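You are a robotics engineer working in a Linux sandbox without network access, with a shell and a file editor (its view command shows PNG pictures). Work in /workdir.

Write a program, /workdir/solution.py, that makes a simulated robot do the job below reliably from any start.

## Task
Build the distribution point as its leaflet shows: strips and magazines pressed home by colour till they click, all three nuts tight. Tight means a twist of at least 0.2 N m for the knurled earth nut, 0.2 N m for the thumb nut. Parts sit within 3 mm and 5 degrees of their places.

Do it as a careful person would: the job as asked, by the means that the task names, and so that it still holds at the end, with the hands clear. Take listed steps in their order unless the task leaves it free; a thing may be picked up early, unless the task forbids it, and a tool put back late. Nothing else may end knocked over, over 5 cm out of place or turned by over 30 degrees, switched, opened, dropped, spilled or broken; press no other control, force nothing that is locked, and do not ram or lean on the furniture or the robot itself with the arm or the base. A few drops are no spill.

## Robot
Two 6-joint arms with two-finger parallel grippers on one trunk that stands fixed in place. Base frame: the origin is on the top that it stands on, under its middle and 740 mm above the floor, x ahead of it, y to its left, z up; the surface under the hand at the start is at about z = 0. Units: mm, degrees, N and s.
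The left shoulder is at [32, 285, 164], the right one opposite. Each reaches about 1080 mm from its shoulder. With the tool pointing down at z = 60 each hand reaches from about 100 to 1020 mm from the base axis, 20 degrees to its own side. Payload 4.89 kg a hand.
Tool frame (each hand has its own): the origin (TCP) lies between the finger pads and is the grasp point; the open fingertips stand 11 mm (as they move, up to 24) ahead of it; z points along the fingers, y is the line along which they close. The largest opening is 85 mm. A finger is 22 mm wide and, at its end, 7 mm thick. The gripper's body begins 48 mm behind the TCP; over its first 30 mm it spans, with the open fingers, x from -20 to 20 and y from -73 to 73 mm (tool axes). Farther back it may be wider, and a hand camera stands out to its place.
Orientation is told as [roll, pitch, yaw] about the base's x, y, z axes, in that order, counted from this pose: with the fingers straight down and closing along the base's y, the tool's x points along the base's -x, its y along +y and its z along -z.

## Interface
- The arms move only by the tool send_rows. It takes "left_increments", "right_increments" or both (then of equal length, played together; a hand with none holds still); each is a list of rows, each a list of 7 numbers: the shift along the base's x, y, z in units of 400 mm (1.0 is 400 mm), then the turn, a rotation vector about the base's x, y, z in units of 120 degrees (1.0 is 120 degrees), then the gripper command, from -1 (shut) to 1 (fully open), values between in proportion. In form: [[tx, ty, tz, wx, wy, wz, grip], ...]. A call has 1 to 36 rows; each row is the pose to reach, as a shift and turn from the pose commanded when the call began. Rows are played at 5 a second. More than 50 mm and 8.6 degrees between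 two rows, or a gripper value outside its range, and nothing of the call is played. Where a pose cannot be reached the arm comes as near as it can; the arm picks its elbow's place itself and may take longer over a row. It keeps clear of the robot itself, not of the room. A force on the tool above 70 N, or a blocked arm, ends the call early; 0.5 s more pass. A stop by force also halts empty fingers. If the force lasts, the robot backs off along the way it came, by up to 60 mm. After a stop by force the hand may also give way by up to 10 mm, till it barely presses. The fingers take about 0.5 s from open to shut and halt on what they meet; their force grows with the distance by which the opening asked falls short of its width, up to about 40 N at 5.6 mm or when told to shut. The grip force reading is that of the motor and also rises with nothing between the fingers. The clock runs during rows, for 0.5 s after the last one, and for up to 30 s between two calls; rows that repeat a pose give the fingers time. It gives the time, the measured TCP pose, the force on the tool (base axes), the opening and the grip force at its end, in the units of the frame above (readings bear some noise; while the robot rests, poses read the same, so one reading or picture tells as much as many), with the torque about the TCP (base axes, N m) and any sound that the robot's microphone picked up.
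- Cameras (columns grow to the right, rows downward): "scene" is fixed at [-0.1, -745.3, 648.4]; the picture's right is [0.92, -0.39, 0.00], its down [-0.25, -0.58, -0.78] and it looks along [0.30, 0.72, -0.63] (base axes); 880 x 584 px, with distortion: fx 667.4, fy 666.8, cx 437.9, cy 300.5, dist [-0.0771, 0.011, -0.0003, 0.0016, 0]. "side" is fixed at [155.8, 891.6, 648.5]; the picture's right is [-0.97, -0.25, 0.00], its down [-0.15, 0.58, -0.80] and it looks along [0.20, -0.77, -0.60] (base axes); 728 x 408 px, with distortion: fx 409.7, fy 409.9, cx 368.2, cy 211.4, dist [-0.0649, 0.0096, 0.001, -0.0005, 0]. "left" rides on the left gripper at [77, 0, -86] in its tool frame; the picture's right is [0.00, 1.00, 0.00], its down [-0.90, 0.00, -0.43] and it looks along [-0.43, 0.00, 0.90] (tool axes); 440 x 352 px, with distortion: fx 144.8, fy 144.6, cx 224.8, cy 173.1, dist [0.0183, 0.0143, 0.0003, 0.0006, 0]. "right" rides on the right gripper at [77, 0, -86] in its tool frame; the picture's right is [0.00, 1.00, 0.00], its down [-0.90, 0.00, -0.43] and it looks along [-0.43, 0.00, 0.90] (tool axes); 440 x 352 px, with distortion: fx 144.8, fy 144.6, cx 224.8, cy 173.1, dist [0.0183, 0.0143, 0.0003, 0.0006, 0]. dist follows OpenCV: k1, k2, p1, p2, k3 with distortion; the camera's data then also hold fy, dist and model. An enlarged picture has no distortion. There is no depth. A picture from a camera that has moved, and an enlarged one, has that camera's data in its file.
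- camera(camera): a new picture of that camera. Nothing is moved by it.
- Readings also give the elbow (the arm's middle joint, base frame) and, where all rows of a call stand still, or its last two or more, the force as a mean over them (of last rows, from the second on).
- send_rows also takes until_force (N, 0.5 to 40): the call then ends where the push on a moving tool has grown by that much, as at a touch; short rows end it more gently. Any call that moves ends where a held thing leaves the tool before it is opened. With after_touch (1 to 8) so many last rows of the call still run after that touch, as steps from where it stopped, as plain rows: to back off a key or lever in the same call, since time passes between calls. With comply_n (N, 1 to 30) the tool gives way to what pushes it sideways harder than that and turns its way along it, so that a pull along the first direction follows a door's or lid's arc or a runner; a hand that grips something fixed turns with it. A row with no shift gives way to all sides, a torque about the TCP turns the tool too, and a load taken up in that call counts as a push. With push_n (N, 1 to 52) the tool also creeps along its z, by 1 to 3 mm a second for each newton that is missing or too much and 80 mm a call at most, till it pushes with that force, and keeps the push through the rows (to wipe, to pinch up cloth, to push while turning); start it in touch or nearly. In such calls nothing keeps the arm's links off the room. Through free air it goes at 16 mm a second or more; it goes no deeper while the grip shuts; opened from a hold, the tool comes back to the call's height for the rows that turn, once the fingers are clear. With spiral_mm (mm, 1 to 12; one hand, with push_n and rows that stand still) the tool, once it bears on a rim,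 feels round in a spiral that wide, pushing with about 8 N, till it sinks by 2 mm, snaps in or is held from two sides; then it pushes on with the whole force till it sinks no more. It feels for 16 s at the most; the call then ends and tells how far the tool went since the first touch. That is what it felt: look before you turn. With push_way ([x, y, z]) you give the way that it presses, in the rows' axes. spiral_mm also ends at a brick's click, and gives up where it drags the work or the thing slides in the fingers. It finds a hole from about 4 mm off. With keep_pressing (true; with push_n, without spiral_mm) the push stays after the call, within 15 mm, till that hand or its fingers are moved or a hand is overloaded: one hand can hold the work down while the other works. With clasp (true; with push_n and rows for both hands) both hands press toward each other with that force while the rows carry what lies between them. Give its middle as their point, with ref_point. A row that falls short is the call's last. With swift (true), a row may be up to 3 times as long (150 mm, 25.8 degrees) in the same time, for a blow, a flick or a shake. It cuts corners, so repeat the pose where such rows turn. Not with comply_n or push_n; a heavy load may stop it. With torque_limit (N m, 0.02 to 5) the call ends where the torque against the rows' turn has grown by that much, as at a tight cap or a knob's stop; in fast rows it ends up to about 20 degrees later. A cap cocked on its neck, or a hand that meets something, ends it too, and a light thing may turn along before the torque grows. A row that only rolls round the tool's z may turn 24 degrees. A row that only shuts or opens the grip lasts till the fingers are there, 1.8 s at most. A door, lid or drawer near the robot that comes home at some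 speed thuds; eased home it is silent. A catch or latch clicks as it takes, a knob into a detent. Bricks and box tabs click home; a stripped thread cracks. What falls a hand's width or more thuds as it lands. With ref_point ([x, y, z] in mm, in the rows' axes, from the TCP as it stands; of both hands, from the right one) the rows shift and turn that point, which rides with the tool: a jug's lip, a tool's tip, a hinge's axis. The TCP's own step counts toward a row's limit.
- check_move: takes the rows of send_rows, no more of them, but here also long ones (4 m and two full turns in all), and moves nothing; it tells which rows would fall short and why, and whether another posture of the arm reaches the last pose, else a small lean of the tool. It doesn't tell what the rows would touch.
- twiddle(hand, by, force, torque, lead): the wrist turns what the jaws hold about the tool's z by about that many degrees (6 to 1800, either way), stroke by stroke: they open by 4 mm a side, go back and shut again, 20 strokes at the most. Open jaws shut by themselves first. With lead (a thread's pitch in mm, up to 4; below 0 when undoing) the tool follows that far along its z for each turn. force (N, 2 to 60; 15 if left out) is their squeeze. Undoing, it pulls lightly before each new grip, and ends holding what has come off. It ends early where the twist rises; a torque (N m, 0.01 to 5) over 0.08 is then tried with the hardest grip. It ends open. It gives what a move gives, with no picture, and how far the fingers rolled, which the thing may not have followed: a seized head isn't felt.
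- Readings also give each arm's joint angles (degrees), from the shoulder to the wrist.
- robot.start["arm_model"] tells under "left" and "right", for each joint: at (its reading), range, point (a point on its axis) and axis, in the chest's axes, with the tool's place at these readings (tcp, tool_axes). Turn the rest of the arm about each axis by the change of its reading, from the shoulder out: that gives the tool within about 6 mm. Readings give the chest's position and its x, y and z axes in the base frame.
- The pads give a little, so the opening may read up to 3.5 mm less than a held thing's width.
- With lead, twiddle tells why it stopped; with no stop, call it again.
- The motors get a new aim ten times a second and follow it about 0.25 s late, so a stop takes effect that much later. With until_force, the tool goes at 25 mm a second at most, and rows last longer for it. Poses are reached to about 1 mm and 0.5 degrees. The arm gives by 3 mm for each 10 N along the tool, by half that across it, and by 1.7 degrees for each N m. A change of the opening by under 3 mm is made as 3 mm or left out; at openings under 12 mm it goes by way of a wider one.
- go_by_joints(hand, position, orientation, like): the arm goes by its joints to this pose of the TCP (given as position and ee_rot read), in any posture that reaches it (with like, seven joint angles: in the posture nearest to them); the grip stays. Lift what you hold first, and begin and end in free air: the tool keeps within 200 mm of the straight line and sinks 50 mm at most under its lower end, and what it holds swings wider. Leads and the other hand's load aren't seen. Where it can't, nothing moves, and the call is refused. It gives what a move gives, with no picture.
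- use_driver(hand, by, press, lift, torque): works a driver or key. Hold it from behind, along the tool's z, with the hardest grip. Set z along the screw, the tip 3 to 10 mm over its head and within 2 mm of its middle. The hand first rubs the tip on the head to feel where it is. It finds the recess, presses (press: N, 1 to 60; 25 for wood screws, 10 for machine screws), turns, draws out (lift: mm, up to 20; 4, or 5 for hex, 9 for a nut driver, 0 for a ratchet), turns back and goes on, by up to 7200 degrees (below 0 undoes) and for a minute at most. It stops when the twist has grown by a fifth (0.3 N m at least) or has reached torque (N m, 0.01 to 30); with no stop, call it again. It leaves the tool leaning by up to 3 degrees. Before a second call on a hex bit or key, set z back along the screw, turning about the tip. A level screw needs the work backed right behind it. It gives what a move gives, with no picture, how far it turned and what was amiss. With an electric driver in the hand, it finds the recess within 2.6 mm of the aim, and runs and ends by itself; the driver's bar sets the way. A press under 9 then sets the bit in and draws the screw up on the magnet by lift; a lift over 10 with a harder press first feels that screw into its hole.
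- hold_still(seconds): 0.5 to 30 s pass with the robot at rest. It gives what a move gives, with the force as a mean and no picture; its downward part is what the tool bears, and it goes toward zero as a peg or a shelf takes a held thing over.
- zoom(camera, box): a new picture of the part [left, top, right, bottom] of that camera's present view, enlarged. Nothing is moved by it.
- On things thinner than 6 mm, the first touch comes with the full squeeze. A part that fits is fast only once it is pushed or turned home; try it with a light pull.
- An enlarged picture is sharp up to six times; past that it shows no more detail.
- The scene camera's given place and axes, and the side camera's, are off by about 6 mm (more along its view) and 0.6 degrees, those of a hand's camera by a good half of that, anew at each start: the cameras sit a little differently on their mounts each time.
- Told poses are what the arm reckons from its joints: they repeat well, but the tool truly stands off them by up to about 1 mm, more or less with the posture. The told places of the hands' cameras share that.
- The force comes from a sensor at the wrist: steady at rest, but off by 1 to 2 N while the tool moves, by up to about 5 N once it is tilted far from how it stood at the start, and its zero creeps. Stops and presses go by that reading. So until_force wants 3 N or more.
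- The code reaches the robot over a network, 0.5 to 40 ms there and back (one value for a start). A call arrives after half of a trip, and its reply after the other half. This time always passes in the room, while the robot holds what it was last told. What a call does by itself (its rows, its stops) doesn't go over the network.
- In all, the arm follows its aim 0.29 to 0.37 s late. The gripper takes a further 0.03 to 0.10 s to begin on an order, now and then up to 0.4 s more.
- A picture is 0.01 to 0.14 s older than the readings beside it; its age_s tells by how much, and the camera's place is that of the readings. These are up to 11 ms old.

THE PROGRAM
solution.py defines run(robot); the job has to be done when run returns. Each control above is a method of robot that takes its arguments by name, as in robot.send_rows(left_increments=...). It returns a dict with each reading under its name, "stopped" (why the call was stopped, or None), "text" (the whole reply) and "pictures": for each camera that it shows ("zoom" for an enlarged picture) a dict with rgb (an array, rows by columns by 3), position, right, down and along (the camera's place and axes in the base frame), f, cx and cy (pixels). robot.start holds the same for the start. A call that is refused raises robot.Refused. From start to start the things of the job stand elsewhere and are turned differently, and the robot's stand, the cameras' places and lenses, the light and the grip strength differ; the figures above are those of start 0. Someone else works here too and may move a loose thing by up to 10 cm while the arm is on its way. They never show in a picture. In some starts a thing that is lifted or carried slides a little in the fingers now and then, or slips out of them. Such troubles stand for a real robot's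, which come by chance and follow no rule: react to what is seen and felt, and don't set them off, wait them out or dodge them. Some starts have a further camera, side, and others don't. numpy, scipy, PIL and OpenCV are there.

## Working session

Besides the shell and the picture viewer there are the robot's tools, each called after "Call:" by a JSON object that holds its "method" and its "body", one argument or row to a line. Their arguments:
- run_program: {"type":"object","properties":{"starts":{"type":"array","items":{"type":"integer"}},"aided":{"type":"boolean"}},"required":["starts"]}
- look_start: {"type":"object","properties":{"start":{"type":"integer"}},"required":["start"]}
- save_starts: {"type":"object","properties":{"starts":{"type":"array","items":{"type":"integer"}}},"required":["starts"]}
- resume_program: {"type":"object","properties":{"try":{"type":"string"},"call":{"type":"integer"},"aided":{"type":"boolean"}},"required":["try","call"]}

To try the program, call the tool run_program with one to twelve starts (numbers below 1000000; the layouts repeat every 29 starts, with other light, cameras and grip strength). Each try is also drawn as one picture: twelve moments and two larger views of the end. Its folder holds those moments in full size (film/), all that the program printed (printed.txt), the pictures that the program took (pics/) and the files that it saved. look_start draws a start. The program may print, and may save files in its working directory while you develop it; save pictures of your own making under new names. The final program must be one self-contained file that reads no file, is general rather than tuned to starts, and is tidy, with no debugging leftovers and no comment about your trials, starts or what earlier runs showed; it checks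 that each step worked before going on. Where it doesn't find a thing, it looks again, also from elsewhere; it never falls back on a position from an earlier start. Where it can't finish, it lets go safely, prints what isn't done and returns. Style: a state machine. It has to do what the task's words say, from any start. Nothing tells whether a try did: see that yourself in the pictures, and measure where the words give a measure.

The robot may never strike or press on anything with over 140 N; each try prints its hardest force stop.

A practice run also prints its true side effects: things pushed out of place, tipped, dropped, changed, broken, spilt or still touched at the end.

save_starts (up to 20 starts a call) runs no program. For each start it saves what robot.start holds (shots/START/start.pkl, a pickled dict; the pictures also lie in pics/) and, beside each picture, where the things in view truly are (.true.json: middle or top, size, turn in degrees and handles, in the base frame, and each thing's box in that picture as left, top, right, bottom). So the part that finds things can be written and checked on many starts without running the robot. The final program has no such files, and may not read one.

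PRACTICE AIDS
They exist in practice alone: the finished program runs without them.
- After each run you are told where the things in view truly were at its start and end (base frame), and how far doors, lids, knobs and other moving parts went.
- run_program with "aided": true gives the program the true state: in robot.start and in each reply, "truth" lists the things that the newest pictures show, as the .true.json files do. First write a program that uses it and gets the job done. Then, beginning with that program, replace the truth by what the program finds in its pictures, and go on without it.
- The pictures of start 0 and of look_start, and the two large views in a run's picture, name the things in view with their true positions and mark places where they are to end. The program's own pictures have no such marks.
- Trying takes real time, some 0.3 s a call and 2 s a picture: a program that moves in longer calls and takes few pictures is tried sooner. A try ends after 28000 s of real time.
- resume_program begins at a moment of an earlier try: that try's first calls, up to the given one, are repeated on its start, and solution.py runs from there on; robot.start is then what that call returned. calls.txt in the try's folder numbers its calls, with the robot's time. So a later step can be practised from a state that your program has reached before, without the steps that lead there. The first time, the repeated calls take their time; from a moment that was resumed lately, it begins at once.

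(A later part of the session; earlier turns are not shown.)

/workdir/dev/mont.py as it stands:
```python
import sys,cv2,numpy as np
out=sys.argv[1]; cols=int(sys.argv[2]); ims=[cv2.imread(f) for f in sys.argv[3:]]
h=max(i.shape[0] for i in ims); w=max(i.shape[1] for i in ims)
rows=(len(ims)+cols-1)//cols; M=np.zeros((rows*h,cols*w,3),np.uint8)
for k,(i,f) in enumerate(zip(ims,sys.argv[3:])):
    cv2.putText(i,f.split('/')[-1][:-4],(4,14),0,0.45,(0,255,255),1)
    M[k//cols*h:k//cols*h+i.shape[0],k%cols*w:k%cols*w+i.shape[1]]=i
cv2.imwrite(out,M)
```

View /workdir/pics/m.png

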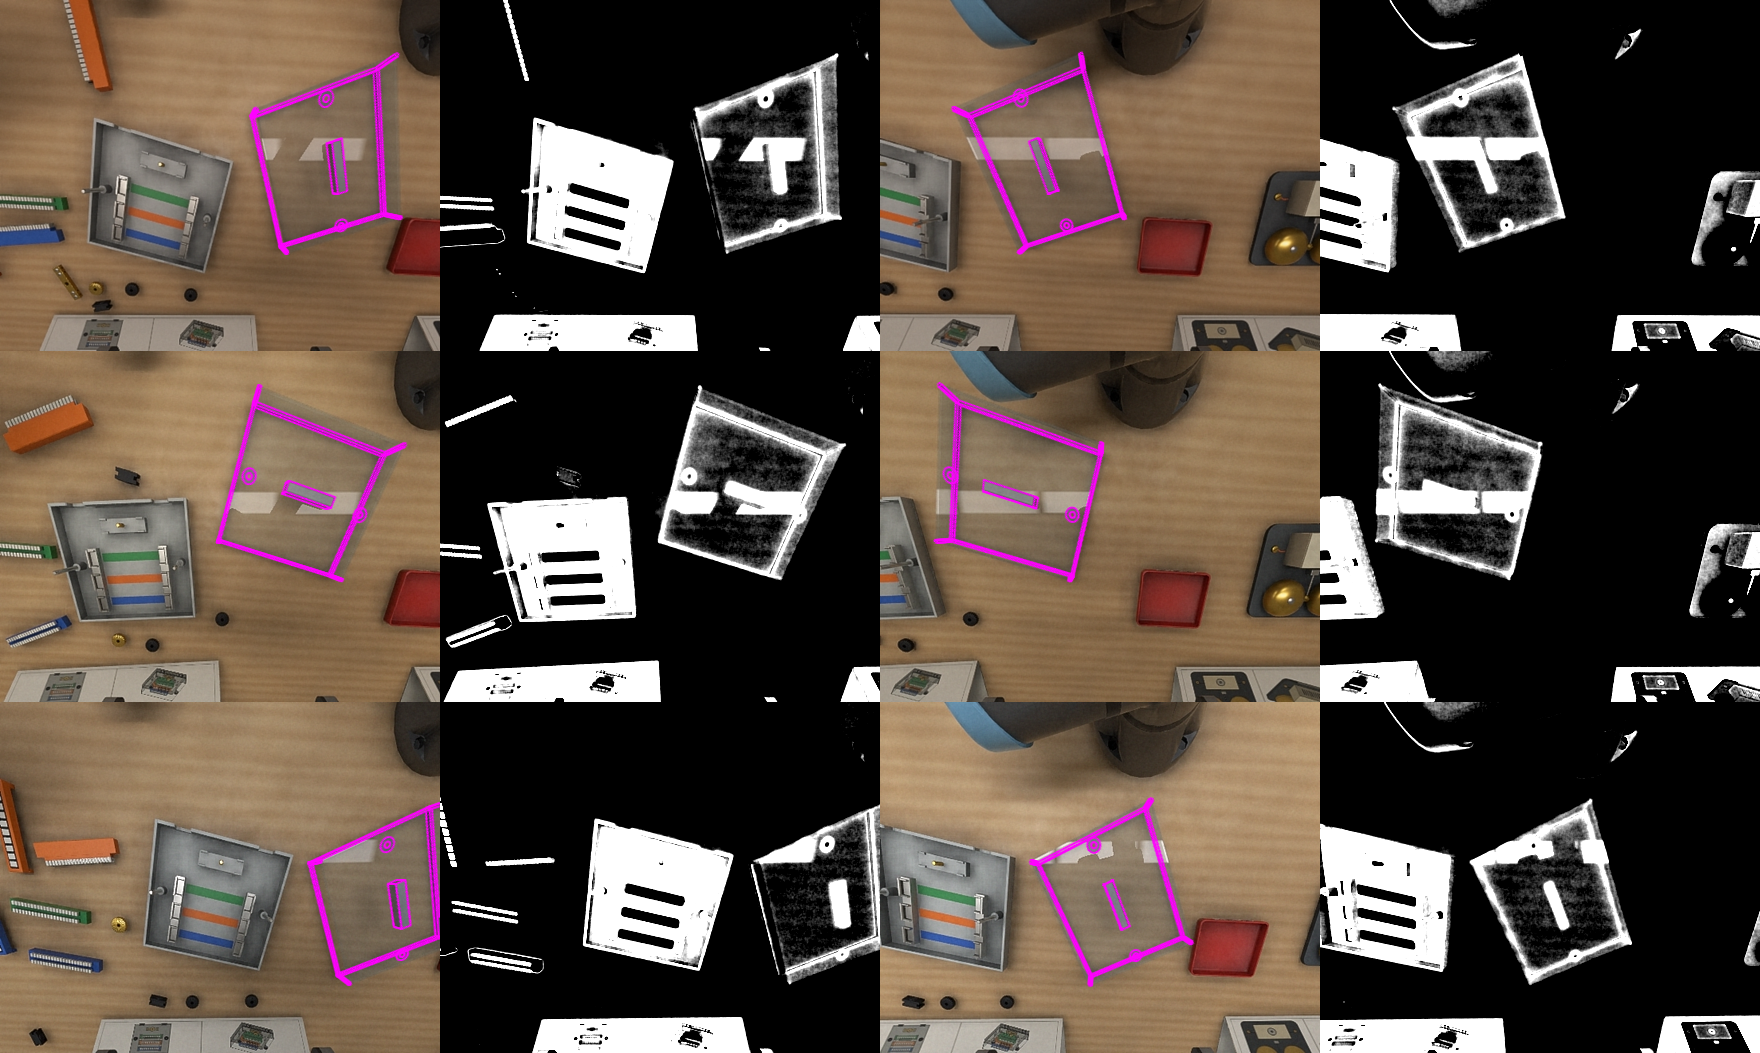

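```bash
cd /workdir && ls runs; cat dev/x5.py dev/x6.py; for r in 012 013 014; do echo == $r; cut -c1-260 runs/${r}_start0/printed.txt | grep -v 'lift \|at pick' | head -60; done
```

```text
003_start0
004_start0
005_start0
006_start0
007_start0
008_start0
009_start0
010_start0
011_start0
012_start0
013_start0
014_start0
015_start1
015_start11
015_start13
015_start15
015_start18
015_start2
015_start22
015_start26
015_start3
015_start4
015_start7
015_start8
def up(A,z=150):
    p=A.at.copy(); p[2,3]=z; A.send(A.line(p)+[p]); rep(A,'up'); A.at=A.measured
def seat(A,tag,x,y,z0,z1,yaw):
    over(A,x,y,z0+5,yaw); snap(A,tag+'_hover',(150,110,300,230))
    A.send([down(x,y,z,yaw) for z in np.linspace(z0,z1,6)],until_force=5); rep(A,'touch'); snap(A,tag+'_touch',(150,110,300,230))
    A.send([A.at]*2,push_n=8,spiral_mm=3); rep(A,'spiral')
    for f in (10,15,20,25,30,40):
        A.send([shift(z=-k*3)@A.at for k in range(1,8)],until_force=f); rep(A,'press %d'%f)
    snap(A,tag+'_pushed',(150,110,300,230))
    A.send([shift(z=k*1)@A.at for k in range(1,4)],until_force=5); rep(A,'pull')
    A.set_fingers(30); rep(A,'open')
    up(A)
    snap(A,tag+'_end',(150,80,300,200))
def run(robot):
    robot=Logged(robot)
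    L,R=resume(robot)
    grab(R,254,-92,33,-90,40)
    seat(R,'strip',267,113.5,75,30,-89)
    grab(R,329,-95,33,-98,40)
    seat(R,'strip2',343,115,75,30,-89)
    grab(R,201,-259,38,9,40)
    seat(R,'mag',343,115,90,50,-89)
def up(A,z=150):
    p=A.at.copy(); p[2,3]=z; A.send(A.line(p)+[p]); rep(A,'up'); A.at=A.measured
def seat(A,tag,x,y,z0,z1,yaw,zs):
    over(A,x,y,z0+5,yaw); snap(A,tag+'_hover',(150,110,300,230))
    A.send([down(x,y,z,yaw) for z in np.linspace(z0,z1,6)],until_force=5); rep(A,'touch'); snap(A,tag+'_touch',(150,110,300,230))
    if A.at[2,3]>zs: A.send([A.at]*2,push_n=8,spiral_mm=3); rep(A,'spiral')
    for f in (10,15,20,25,30):
        A.send([shift(z=-k*3)@A.at for k in range(1,8)],until_force=f); rep(A,'press %d'%f)
    snap(A,tag+'_pushed',(150,110,300,230))
    A.send([shift(z=k*1)@A.at for k in range(1,4)],until_force=5); rep(A,'pull')
    A.set_fingers(32); rep(A,'open')
    up(A)
    snap(A,tag+'_end',(150,80,300,200))
def run(robot):
    robot=Logged(robot)
    L,R=resume(robot)
    up(R,200)
    grab(R,295,-198,38,12,40)
    seat(R,'mag',339,116.5,95,50,-89.5,79)
    R.slide(down(400,-450,300,0),step=45)
    grab(L,280,391,82,147-180,40)
    up(L,230)
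    over(L,275,116,190,-90,hi=230); snap(L,'cover_hover',(80,20,380,260))
    L.send([down(275,116,z,-90) for z in np.linspace(180,100,12)],until_force=5); rep(L,'touch'); snap(L,'cover_touch',(80,20,380,260))
    if L.at[2,3]>116: L.send([L.at]*2,push_n=8,spiral_mm=4); rep(L,'spiral')
    L.send([shift(z=-k*4)@L.at for k in range(1,10)],until_force=12); rep(L,'press'); snap(L,'cover_pressed',(80,20,380,260))
    x,y=L.at[:2,3]
    L.set_fingers(32); up(L,200)
    grab(L,445,139,28,0,45); up(L,190)
    over(L,x,y+87,135,0,hi=190); snap(L,'nut_hover')
    L.send([down(x,y+87,z,0) for z in np.linspace(130,105,6)],until_force=5); rep(L,'nut down'); snap(L,'nut_down')
    for k in range(3):
        L.read(robot.twiddle(hand='left',by=1800,force=15,torque=0.3,lead=1.0)); L.at=L.measured; rep(L,'twiddle')
        snap(L,'nut_tw%d'%k)
        if L.reply['stopped'] or L.reply.get('fingers rolled',0)<1700: break
    L.grip=0; up(L,220)
== 012
shut t 253.5 p [253.5 -91.5  33.3] rot [0.1, -0.1, -90.0] F [-0.26 -0.04  1.16] M [-0.02 -0.01  0.01] w 19.9 39.9 | right joints allow a turn about the tool's z of: [40.0, -300.0]
touch t 264.5 p [267.4 114.   75.1] rot [0.1, -0.1, -89.0] F [ 0.3 -0.2 -0.4] M [ 0.   -0.01 -0.03] w 18.1 39.9 | right joints allow a turn about the tool's z of: [30.0, -320.0] / stopped in row 2 (right hand): the force on the tool changed by as much as was a
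spiral t 282.2 p [267.5 115.3  70.8] rot [-0.2, 0.2, -90.4] F [-0.02  0.1   7.57] M [ 0.07 -0.03 -0.02] w 18.1 40.2 | right joints allow a turn about the tool's z of: [30.0, -320.0] / the right tool went since the first touch: [0.2, 0.8, -0.1]
press 10 t 283.4 p [267.5 115.1  70.9] rot [-0.2, 0.2, -90.4] F [-3.2  0.3  2. ] M [ 0.03 -0.04 -0.02] w 18.1 39.7 | right joints allow a turn about the tool's z of: [30.0, -320.0] / stopped in row 3 (right hand): the force on the tool changed by as much as wa
press 15 t 284.9 p [267.5 114.5  69.8] rot [-0.4, 0.3, -90.4] F [-2.5  1.5 -0.6] M [ 0.07  0.06 -0.01] w 18.1 40.2 | right joints allow a turn about the tool's z of: [30.0, -320.0] / heard: snap / stopped in row 4 (right hand): the force on the tool changed by
press 20 t 286.3 p [267.6 114.5  69.8] rot [-0.4, 0.3, -90.4] F [-3.3  0.7  1.8] M [0.06 0.05 0.  ] w 18.1 39.5 | right joints allow a turn about the tool's z of: [30.0, -320.0] / stopped in row 5 (right hand): the force on the tool changed by as much as was a
press 25 t 287.9 p [267.6 114.5  69.8] rot [-0.4, 0.3, -90.4] F [-3.4  0.7  2. ] M [0.05 0.05 0.  ] w 18.1 40.0 | right joints allow a turn about the tool's z of: [30.0, -320.0] / stopped in row 5 (right hand): the force on the tool changed by as much as was a
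press 30 t 289.6 p [267.6 114.5  69.7] rot [-0.4, 0.3, -90.4] F [-3.3  1.1  1.5] M [0.09 0.05 0.01] w 18.1 40.2 | right joints allow a turn about the tool's z of: [30.0, -320.0] / stopped in row 6 (right hand): the force on the tool changed by as much as was a
press 40 t 291.7 p [267.7 114.9  68. ] rot [-0.5, 0.5, -90.3] F [-3.2  1.7 -0.4] M [ 0.05 -0.08 -0.02] w 18.1 39.7 | right joints allow a turn about the tool's z of: [30.0, -320.0] / stopped in row 7 (right hand): the force on the tool changed by as much as wa
pull t 292.8 p [268.2 114.4  68. ] rot [-0.5, 0.5, -90.3] F [-3.4  1.3  1.3] M [ 0.   -0.03  0.  ] w 18.1 39.8 | right joints allow a turn about the tool's z of: [30.0, -320.0] / stopped in row 3 (right hand): the force on the tool changed by as much as was as
open t 293.9 p [269.  113.8  67.9] rot [-0.2, -0.2, -90.8] F [-1.02  0.14  0.63] M [ 0.01 -0.06  0.01] w 30.0 0.0 | right joints allow a turn about the tool's z of: [30.0, -320.0]
up t 295.8 p [269.  113.9 149.9] rot [-0.2, -0.2, -90.8] F [-0.3 -0.1 -0.2] M [ 0.   -0.03  0.03] w 30.0 0.0 | right joints allow a turn about the tool's z of: [30.0, -320.0]
shut t 301.1 p [329.4 -95.3  33.2] rot [0.2, 0.1, -97.8] F [-0.45 -0.14  1.19] M [-0.01 -0.04  0.03] w 19.9 39.9 | right joints allow a turn about the tool's z of: [40.0, -300.0]
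touch t 312.4 p [343.3 115.1  65.6] rot [0.0, 0.4, -88.9] F [-0.9 -0.4  1. ] M [ 0.01 -0.12  0.  ] w 19.9 40.0 | right joints allow a turn about the tool's z of: [30.0, -310.0] / stopped in row 4 (right hand): the force on the tool changed by as much as was as
spiral t 317.0 p [344.1 114.3  60. ] rot [-0.2, -0.3, -89.9] F [-2.19 -2.13  6.53] M [ 0.01 -0.1   0.01] w 19.9 40.1 | right joints allow a turn about the tool's z of: [30.0, -310.0] / the right tool went since the first touch: [0.9, -0.6, -5.3] / stopped in r
press 10 t 318.2 p [344.2 114.4  60. ] rot [-0.2, -0.3, -90.0] F [-0.7 -0.2  1.5] M [ 0.   -0.06 -0.03] w 19.9 40.0 | right joints allow a turn about the tool's z of: [30.0, -310.0] / stopped in row 3 (right hand): the force on the tool changed by as much as w
press 15 t 319.6 p [344.2 114.5  59.9] rot [-0.2, -0.3, -90.0] F [-0.8 -0.4  1.6] M [ 0.   -0.1  -0.03] w 19.9 40.0 | right joints allow a turn about the tool's z of: [30.0, -310.0] / stopped in row 4 (right hand): the force on the tool changed by as much as w
press 20 t 321.1 p [344.2 114.5  59.9] rot [-0.2, -0.3, -90.0] F [-0.4 -0.4  1.6] M [-0.01 -0.05 -0.03] w 19.9 40.1 | right joints allow a turn about the tool's z of: [30.0, -310.0] / stopped in row 5 (right hand): the force on the tool changed by as much as w
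press 25 t 322.7 p [344.1 114.5  58.7] rot [-0.2, -0.3, -90.0] F [-1.3 -1.6  0. ] M [ 0.01 -0.07 -0.03] w 19.9 39.7 | right joints allow a turn about the tool's z of: [30.0, -310.0] / heard: snap / stopped in row 5 (right hand): the force on the tool changed b
press 30 t 324.5 p [344.1 114.5  58.7] rot [-0.2, -0.3, -90.0] F [-1.2 -1.   1.3] M [ 0.   -0.09 -0.03] w 19.9 39.4 | right joints allow a turn about the tool's z of: [30.0, -310.0] / stopped in row 6 (right hand): the force on the tool changed by as much as w
press 40 t 326.6 p [344.2 114.7  56.3] rot [-0.1, -0.1, -89.9] F [-1.1 -0.2  0. ] M [ 0.15 -0.11  0.02] w 19.9 39.7 | right joints allow a turn about the tool's z of: [30.0, -310.0] / stopped in row 7 (right hand): the force on the tool changed by as much as w
pull t 327.9 p [344.2 114.7  56.3] rot [-0.1, -0.1, -89.9] F [-1.  -1.2 -0.3] M [ 0.13 -0.07  0.01] w 19.9 39.5 | right joints allow a turn about the tool's z of: [30.0, -310.0] / stopped in row 3 (right hand): the force on the tool changed by as much as was a
open t 329.0 p [344.2 114.8  56.3] rot [-0.1, -0.1, -89.9] F [-0.62 -0.62  0.45] M [ 0.02 -0.04  0.02] w 30.0 0.0 | right joints allow a turn about the tool's z of: [30.0, -310.0]
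up t 330.9 p [343.8 114.3 150.3] rot [-0.1, -0.1, -90.0] F [-0.5 -0.2  0.1] M [ 0.01 -0.06  0.01] w 30.0 0.0 | right joints allow a turn about the tool's z of: [30.0, -310.0]
Traceback (most recent call last):
  File "solution.py", line 594, in run
    grab(R,201,-259,38,9,40)
    ~~~~^^^^^^^^^^^^^^^^^^^^
  File "solution.py", line 556, in grab
    pick(A,x,y,z,yaw,opening)
    ~~~~^^^^^^^^^^^^^^^^^^^^^
  File "solution.py", line 543, in pick
  File "solution.py", line 541, in over
    if z<hi: A.slide(down(x,y,z,yaw))
             ~~~~~~~^^^^^^^^^^^^^^^^^
  File "solution.py", line 497, in slide
    self.follow(self.line(goal, step), opening)
    ~~~~~~~~~~~^^^^^^^^^^^^^^^^^^^^^^^^^^^^^^^^
  File "solution.py", line 493, in follow
    raise Trouble(f"the {self.side} arm did not get through: {reply['stopped'] or 'it fell short'}")
<run_path>.Trouble: the right arm did not get through: it fell short
== 013
up t 341.3 p [ 196.3 -253.2  250. ] rot [0.3, -0.3, 9.3] F [-0.4  0.  -0.1] M [-0.04 -0.05  0.  ] w 39.9 0.0 | right joints allow a turn about the tool's z of: [170.0, -170.0]
Traceback (most recent call last):
  File "solution.py", line 592, in run
    grab(L,201,-259,38,9,40)
    ~~~~^^^^^^^^^^^^^^^^^^^^
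  File "solution.py", line 556, in grab
    pick(A,x,y,z,yaw,opening)
    ~~~~^^^^^^^^^^^^^^^^^^^^^
  File "solution.py", line 543, in pick
  File "solution.py", line 540, in over
    A.slide(down(x,y,max(hi,z),yaw),opening,step=45)
    ~~~~~~~^^^^^^^^^^^^^^^^^^^^^^^^^^^^^^^^^^^^^^^^^
  File "solution.py", line 497, in slide
    self.follow(self.line(goal, step), opening)
    ~~~~~~~~~~~^^^^^^^^^^^^^^^^^^^^^^^^^^^^^^^^
  File "solution.py", line 493, in follow
    raise Trouble(f"the {self.side} arm did not get through: {reply['stopped'] or 'it fell short'}")
<run_path>.Trouble: the left arm did not get through: it fell short
== 014
up t 340.9 p [ 195.9 -252.6  200.5] rot [0.3, -0.3, 9.3] F [-0.6  0.1 -0.2] M [-0.04 -0.06  0.  ] w 39.9 0.0 | right joints allow a turn about the tool's z of: [170.0, -170.0]
shut t 345.8 p [ 295.  -198.5   37.7] rot [-0.1, -0.3, 11.8] F [-0.61 -0.12  1.5 ] M [ 0.   -0.11  0.02] w 22.1 39.4 | right joints allow a turn about the tool's z of: [160.0, -180.0]
touch t 359.2 p [339.1 116.6  89.4] rot [-0.1, -0.2, -89.6] F [-0.3 -0.2 -0.1] M [-0.02 -0.02  0.  ] w 22.1 39.9 | right joints allow a turn about the tool's z of: [30.0, -310.0] / stopped in row 3 (right hand): the force on the tool changed by as much as was 
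spiral t 377.3 p [340.5 119.6  81.8] rot [-0.2, -0.2, -88.9] F [-1.09 -0.08  7.46] M [ 0.05 -0.05 -0.26] w 22.1 40.2 | right joints allow a turn about the tool's z of: [30.0, -310.0] / the right tool went since the first touch: [1.6, 2.8, 0.0]
press 10 t 378.6 p [340.5 119.5  81.9] rot [-0.2, -0.1, -89.0] F [-3.9  0.1  1.2] M [ 0.04 -0.08  0.04] w 22.1 39.7 | right joints allow a turn about the tool's z of: [30.0, -310.0] / stopped in row 4 (right hand): the force on the tool changed by as much as w
press 15 t 379.9 p [340.6 119.4  82. ] rot [-0.3, -0.1, -89.0] F [-3.9  0.1  1.4] M [ 0.03 -0.1   0.01] w 22.1 40.0 | right joints allow a turn about the tool's z of: [30.0, -310.0] / stopped in row 4 (right hand): the force on the tool changed by as much as w
press 20 t 381.4 p [340.5 119.4  81.9] rot [-0.2, -0.1, -89.0] F [-3.6  0.4  1.1] M [ 0.02 -0.04  0.03] w 22.1 39.8 | right joints allow a turn about the tool's z of: [30.0, -310.0] / stopped in row 5 (right hand): the force on the tool changed by as much as w
press 25 t 383.1 p [340.5 119.4  80.8] rot [-0.3, -0.1, -89.0] F [-3.9  1.4 -0.4] M [-0.06 -0.11  0.01] w 22.1 40.0 | right joints allow a turn about the tool's z of: [30.0, -310.0] / heard: snap / stopped in row 5 (right hand): the force on the tool changed b
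press 30 t 384.8 p [340.6 119.3  80.8] rot [-0.2, -0.1, -89.1] F [-3.4  0.7  0.9] M [ 0.03 -0.04  0.05] w 22.1 39.7 | right joints allow a turn about the tool's z of: [30.0, -310.0] / stopped in row 6 (right hand): the force on the tool changed by as much as w
pull t 386.3 p [341.3 118.5  80.9] rot [-0.2, -0.2, -89.3] F [-1.1 -0.1  0.4] M [-0.01 -0.04 -0.03] w 22.1 40.6 | right joints allow a turn about the tool's z of: [30.0, -310.0] / stopped in row 3 (right hand): the force on the tool changed by as much as was a
open t 387.4 p [342.6 118.9  81. ] rot [-0.2, -0.2, -89.3] F [-0.65 -0.13  0.39] M [-0.02 -0.06  0.01] w 31.9 0.0 | right joints allow a turn about the tool's z of: [30.0, -310.0]
up t 389.1 p [342.1 118.5 149.8] rot [-0.2, -0.2, -89.3] F [-0.3 -0.1  0. ] M [-0.01 -0.02  0.  ] w 31.9 0.1 | right joints allow a turn about the tool's z of: [30.0, -310.0]
shut t 398.7 p [279.4 390.6  82.2] rot [0.0, 0.0, -33.0] F [-0.02  0.31  1.03] M [-0.31  0.01  0.01] w 14.1 39.9 | left joints allow a turn about the tool's z of: [110.0, -40.0]
up t 405.0 p [280.3 391.9 230.4] rot [1.5, -0.3, -33.5] F [ 2.5  3.7 -7.9] M [ 0.52 -0.57 -0.21] w 16.4 40.2 | left joints allow a turn about the tool's z of: [110.0, -230.0] / the left upper arm leant on something, up to 7 N
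touch t 411.0 p [275.2 116.5 183.7] rot [0.0, -0.2, -89.9] F [ 0.9 -1.4 -2.3] M [0.1  0.01 0.15] w 14.1 39.8 | left joints allow a turn about the tool's z of: [110.0, -230.0] / stopped in row 2 (left hand): the force on the tool changed by as much as was asked
spiral t 414.6 p [275.5 112.9 172. ] rot [-0.3, 1.2, -89.5] F [ 0.1  -2.59  2.27] M [ 0.19 -0.1   0.08] w 14.1 39.7 | left joints allow a turn about the tool's z of: [120.0, -230.0] / the left tool went since the first touch: [0.0, -2.9, -10.8] / stopped in ro
press t 415.8 p [275.6 111.5 170.7] rot [-0.4, 0.3, -89.6] F [ 0.7 -3.8 -4.2] M [-0.35 -0.08 -0.05] w 14.1 40.0 | left joints allow a turn about the tool's z of: [120.0, -230.0] / stopped in row 3 (left hand): the force on the tool changed by as much as was as
up t 418.9 p [275.6 112.7 200.3] rot [-0.2, 0.9, -89.7] F [ 0.3 -0.2 -0.6] M [0.03 0.04 0.01] w 31.5 0.0 | left joints allow a turn about the tool's z of: [120.0, -230.0]
shut t 426.8 p [444.6 139.2  28.1] rot [0.0, 0.1, 0.1] F [-0.01 -0.02  0.92] M [0.04 0.01 0.02] w 26.0 39.9 | left joints allow a turn about the tool's z of: [190.0, -150.0]
up t 433.4 p [444.3 139.1 189.9] rot [0.0, 0.1, 0.1] F [0.1 0.  0.3] M [0.01 0.   0.  ] w 26.0 39.2 | left joints allow a turn about the tool's z of: [190.0, -150.0]
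nut down t 438.4 p [276.6 198.6 126. ] rot [0.0, 0.1, 0.1] F [ 0.6 -0.4  1.5] M [0.03 0.01 0.02] w 26.0 39.3 | left joints allow a turn about the tool's z of: [190.0, -150.0] / stopped in row 4 (left hand): the force on the tool changed by as much as was asked
twiddle t 459.7 p [275.4 198.8 122.5] rot [-0.1, 0.0, 10.0] F [ 1.21 -0.29  0.26] M [0.1  0.16 0.02] w 0.0 32.8 | fingers rolled: 170.0 / strokes: 2 / stopped: the grip shut on nothing
up t 461.6 p [275.4 198.9 220.3] rot [-0.2, -0.1, 10.0] F [ 1.  -0.2 -0.3] M [0.03 0.14 0.01] w 42.4 0.0 | left joints allow a turn about the tool's z of: [200.0, -140.0]
```

```bash
cd /workdir && grep -h -A1 'twiddle' runs/0{08,09,10,11,12,13,14}_start0/log.txt 2>/dev/null | cut -c1-900; grep -h -B2 twiddle runs/010_start0/log.txt | cut -c1-500 | head -8;  grep -h -A1 check_move runs/*/log.txt | cut -c1-700 | head -12
```

```text
#62 twiddle {'hand': 'left', 'by': 1800, 'force': 15, 'torque': 0.3, 'lead': 1.0} real 23.0
    time_s: 459.7; position: [275.4, 198.8, 122.5]; ee_rot: [-0.1, 0.0, 10.0]; force: [1.1, -0.6, 0.4]; mean force: [1.21, -0.29, 0.26]; moment: [0.1, 0.16, 0.02]; width: 0.0; finger_force: 32.8; joint angles: [19.9, -22.7, 0.0, 142.0, 119.3, 89.9, 29.9]; fingers rolled: 170.0; strokes: 2; stopped: the grip shut on nothinggrep: runs/010_start0/log.txt: No such file or directory
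```

```bash
cd /workdir && cat dev/x2.py | head -30; grep -h -i 'twiddle\|nut' runs/0{08,09,10,11}_start0/printed.txt | cut -c1-330 | head -30; grep -h -i -A3 'check' runs/0*/printed.txt | cut -c1-600 | head -20; grep -n twiddle runs/009_start0/calls.txt runs/008_start0/calls.txt | head; python3 dev/mont.py pics/m.png 3 runs/007_start0/bar*.png runs/007_start0/gro*.png; ls runs/007_start0/*.png | head -40 | xargs -n1 basename | tr '\n' ' '
```

```text
def press(A,tag,x,y,z0,z1,yaw,forces=(10,20,30,40)):
    A.send([down(x,y,z,yaw) for z in np.linspace(z0,z1,6)],until_force=5); rep(A,tag+' touch'); snap(A,tag+'_touch',(150,110,300,230))
    for f in forces:
        A.send([A.at]*4,push_n=f); rep(A,tag+' push %d'%f)
    snap(A,tag+'_pushed',(150,110,300,230))
def run(robot):
    L,R=setup(robot)
    R.read(robot.hold_still(seconds=0.5)); R.at=R.measured; L.read(R.reply); L.at=L.measured
    for k in range(3):
        R.read(robot.twiddle(hand='right',by=720,force=15,torque=0.3,lead=1.0)); R.at=R.measured; rep(R,'twiddle')
        print(R.reply['text'])
        snap(R,'nut_tw%d'%k)
        if R.reply['stopped'] or R.reply.get('fingers rolled',0)<700: break
    R.grip=0
    p=R.at.copy(); p[2,3]=150; R.slide(p)
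    pick(R,428,-139,32,-69,40)
    over(R,188,114.5-65,75,-90); snap(R,'grom_hover')
    press(R,'grom',188,114.5-65,70,35,-90)
    R.set_fingers(28); rep(R,'open')
    pick(R,254,-92,36,-90,40)
    over(R,268,114.5,80,-90); snap(R,'strip_hover',(150,110,300,230))
    press(R,'strip',268,114.5,75,35,-90)
    R.set_fingers(30); rep(R,'open')
    p=R.at.copy(); p[2,3]=150; R.slide(p)
    snap(R,'end',(150,80,300,200))
nut down t 37.2 p [220.8 114.8  68. ] rot [0.2, 0.1, 0.0] F [ 0.  -0.3  1.3] M [ 0.1  -0.02  0.03] w 26.0 39.6 | right joints allow a turn about the tool's z of: [110.0, -230.0] / stopped in row 5 (right hand): the force on the tool changed by as much as was asked; the commanded pose now lies on the row's line, as far along as t
twiddle t 88.0 p [220.1 114.7  65.9] rot [0.4, -0.3, 0.5] F [-0.19 -0.29  0.21] M [ 0.04 -0.01  0.02] w 38.9 0.1 | fingers rolled: 720.0 / strokes: 6
twiddle t 140.0 p [220.7 114.9  64. ] rot [0.6, -1.1, 0.7] F [-0.32 -0.19  0.2 ] M [ 0.01 -0.03  0.01] w 38.9 0.2 | fingers rolled: 720.0 / strokes: 6
twiddle t 191.6 p [219.7 114.   62.6] rot [-0.3, -1.3, 0.9] F [-0.39 -0.24 -0.01] M [ 0.04 -0.05  0.01] w 38.4 0.0 | fingers rolled: 720.0 / strokes: 6
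twiddle t 204.5 p [219.2 113.2  62.6] rot [-0.1, -1.4, -14.4] F [-0.11 -0.24  0.39] M [ 0.01 -0.01  0.02] w 38.4 0.0 | fingers rolled: 8.0 / strokes: 2 / stopped: the twist at the wrist rose to the torque asked for
runs/009_start0/calls.txt:23:23 88.0 s twiddle
runs/009_start0/calls.txt:25:25 140.0 s twiddle
runs/009_start0/calls.txt:27:27 191.6 s twiddle
runs/009_start0/calls.txt:29:29 204.5 s twiddle
runs/008_start0/calls.txt:23:23 88.0 s twiddle
runs/008_start0/calls.txt:25:25 140.0 s twiddle
runs/008_start0/calls.txt:27:27 191.6 s twiddle
bar0.png bar1.png bar2.png case0.png case1.png case2.png case3.png cover0.png cover1.png cover2.png cover3.png cover4.png film.png grom0.png grom1.png grom2.png mag0.png mag1.png mag2.png maglie0.png maglie1.png maglie2.png nut0.png nut1.png nut2.png strip0.png strip1.png strip2.png striplie0.png striplie1.png striplie2.png 
```

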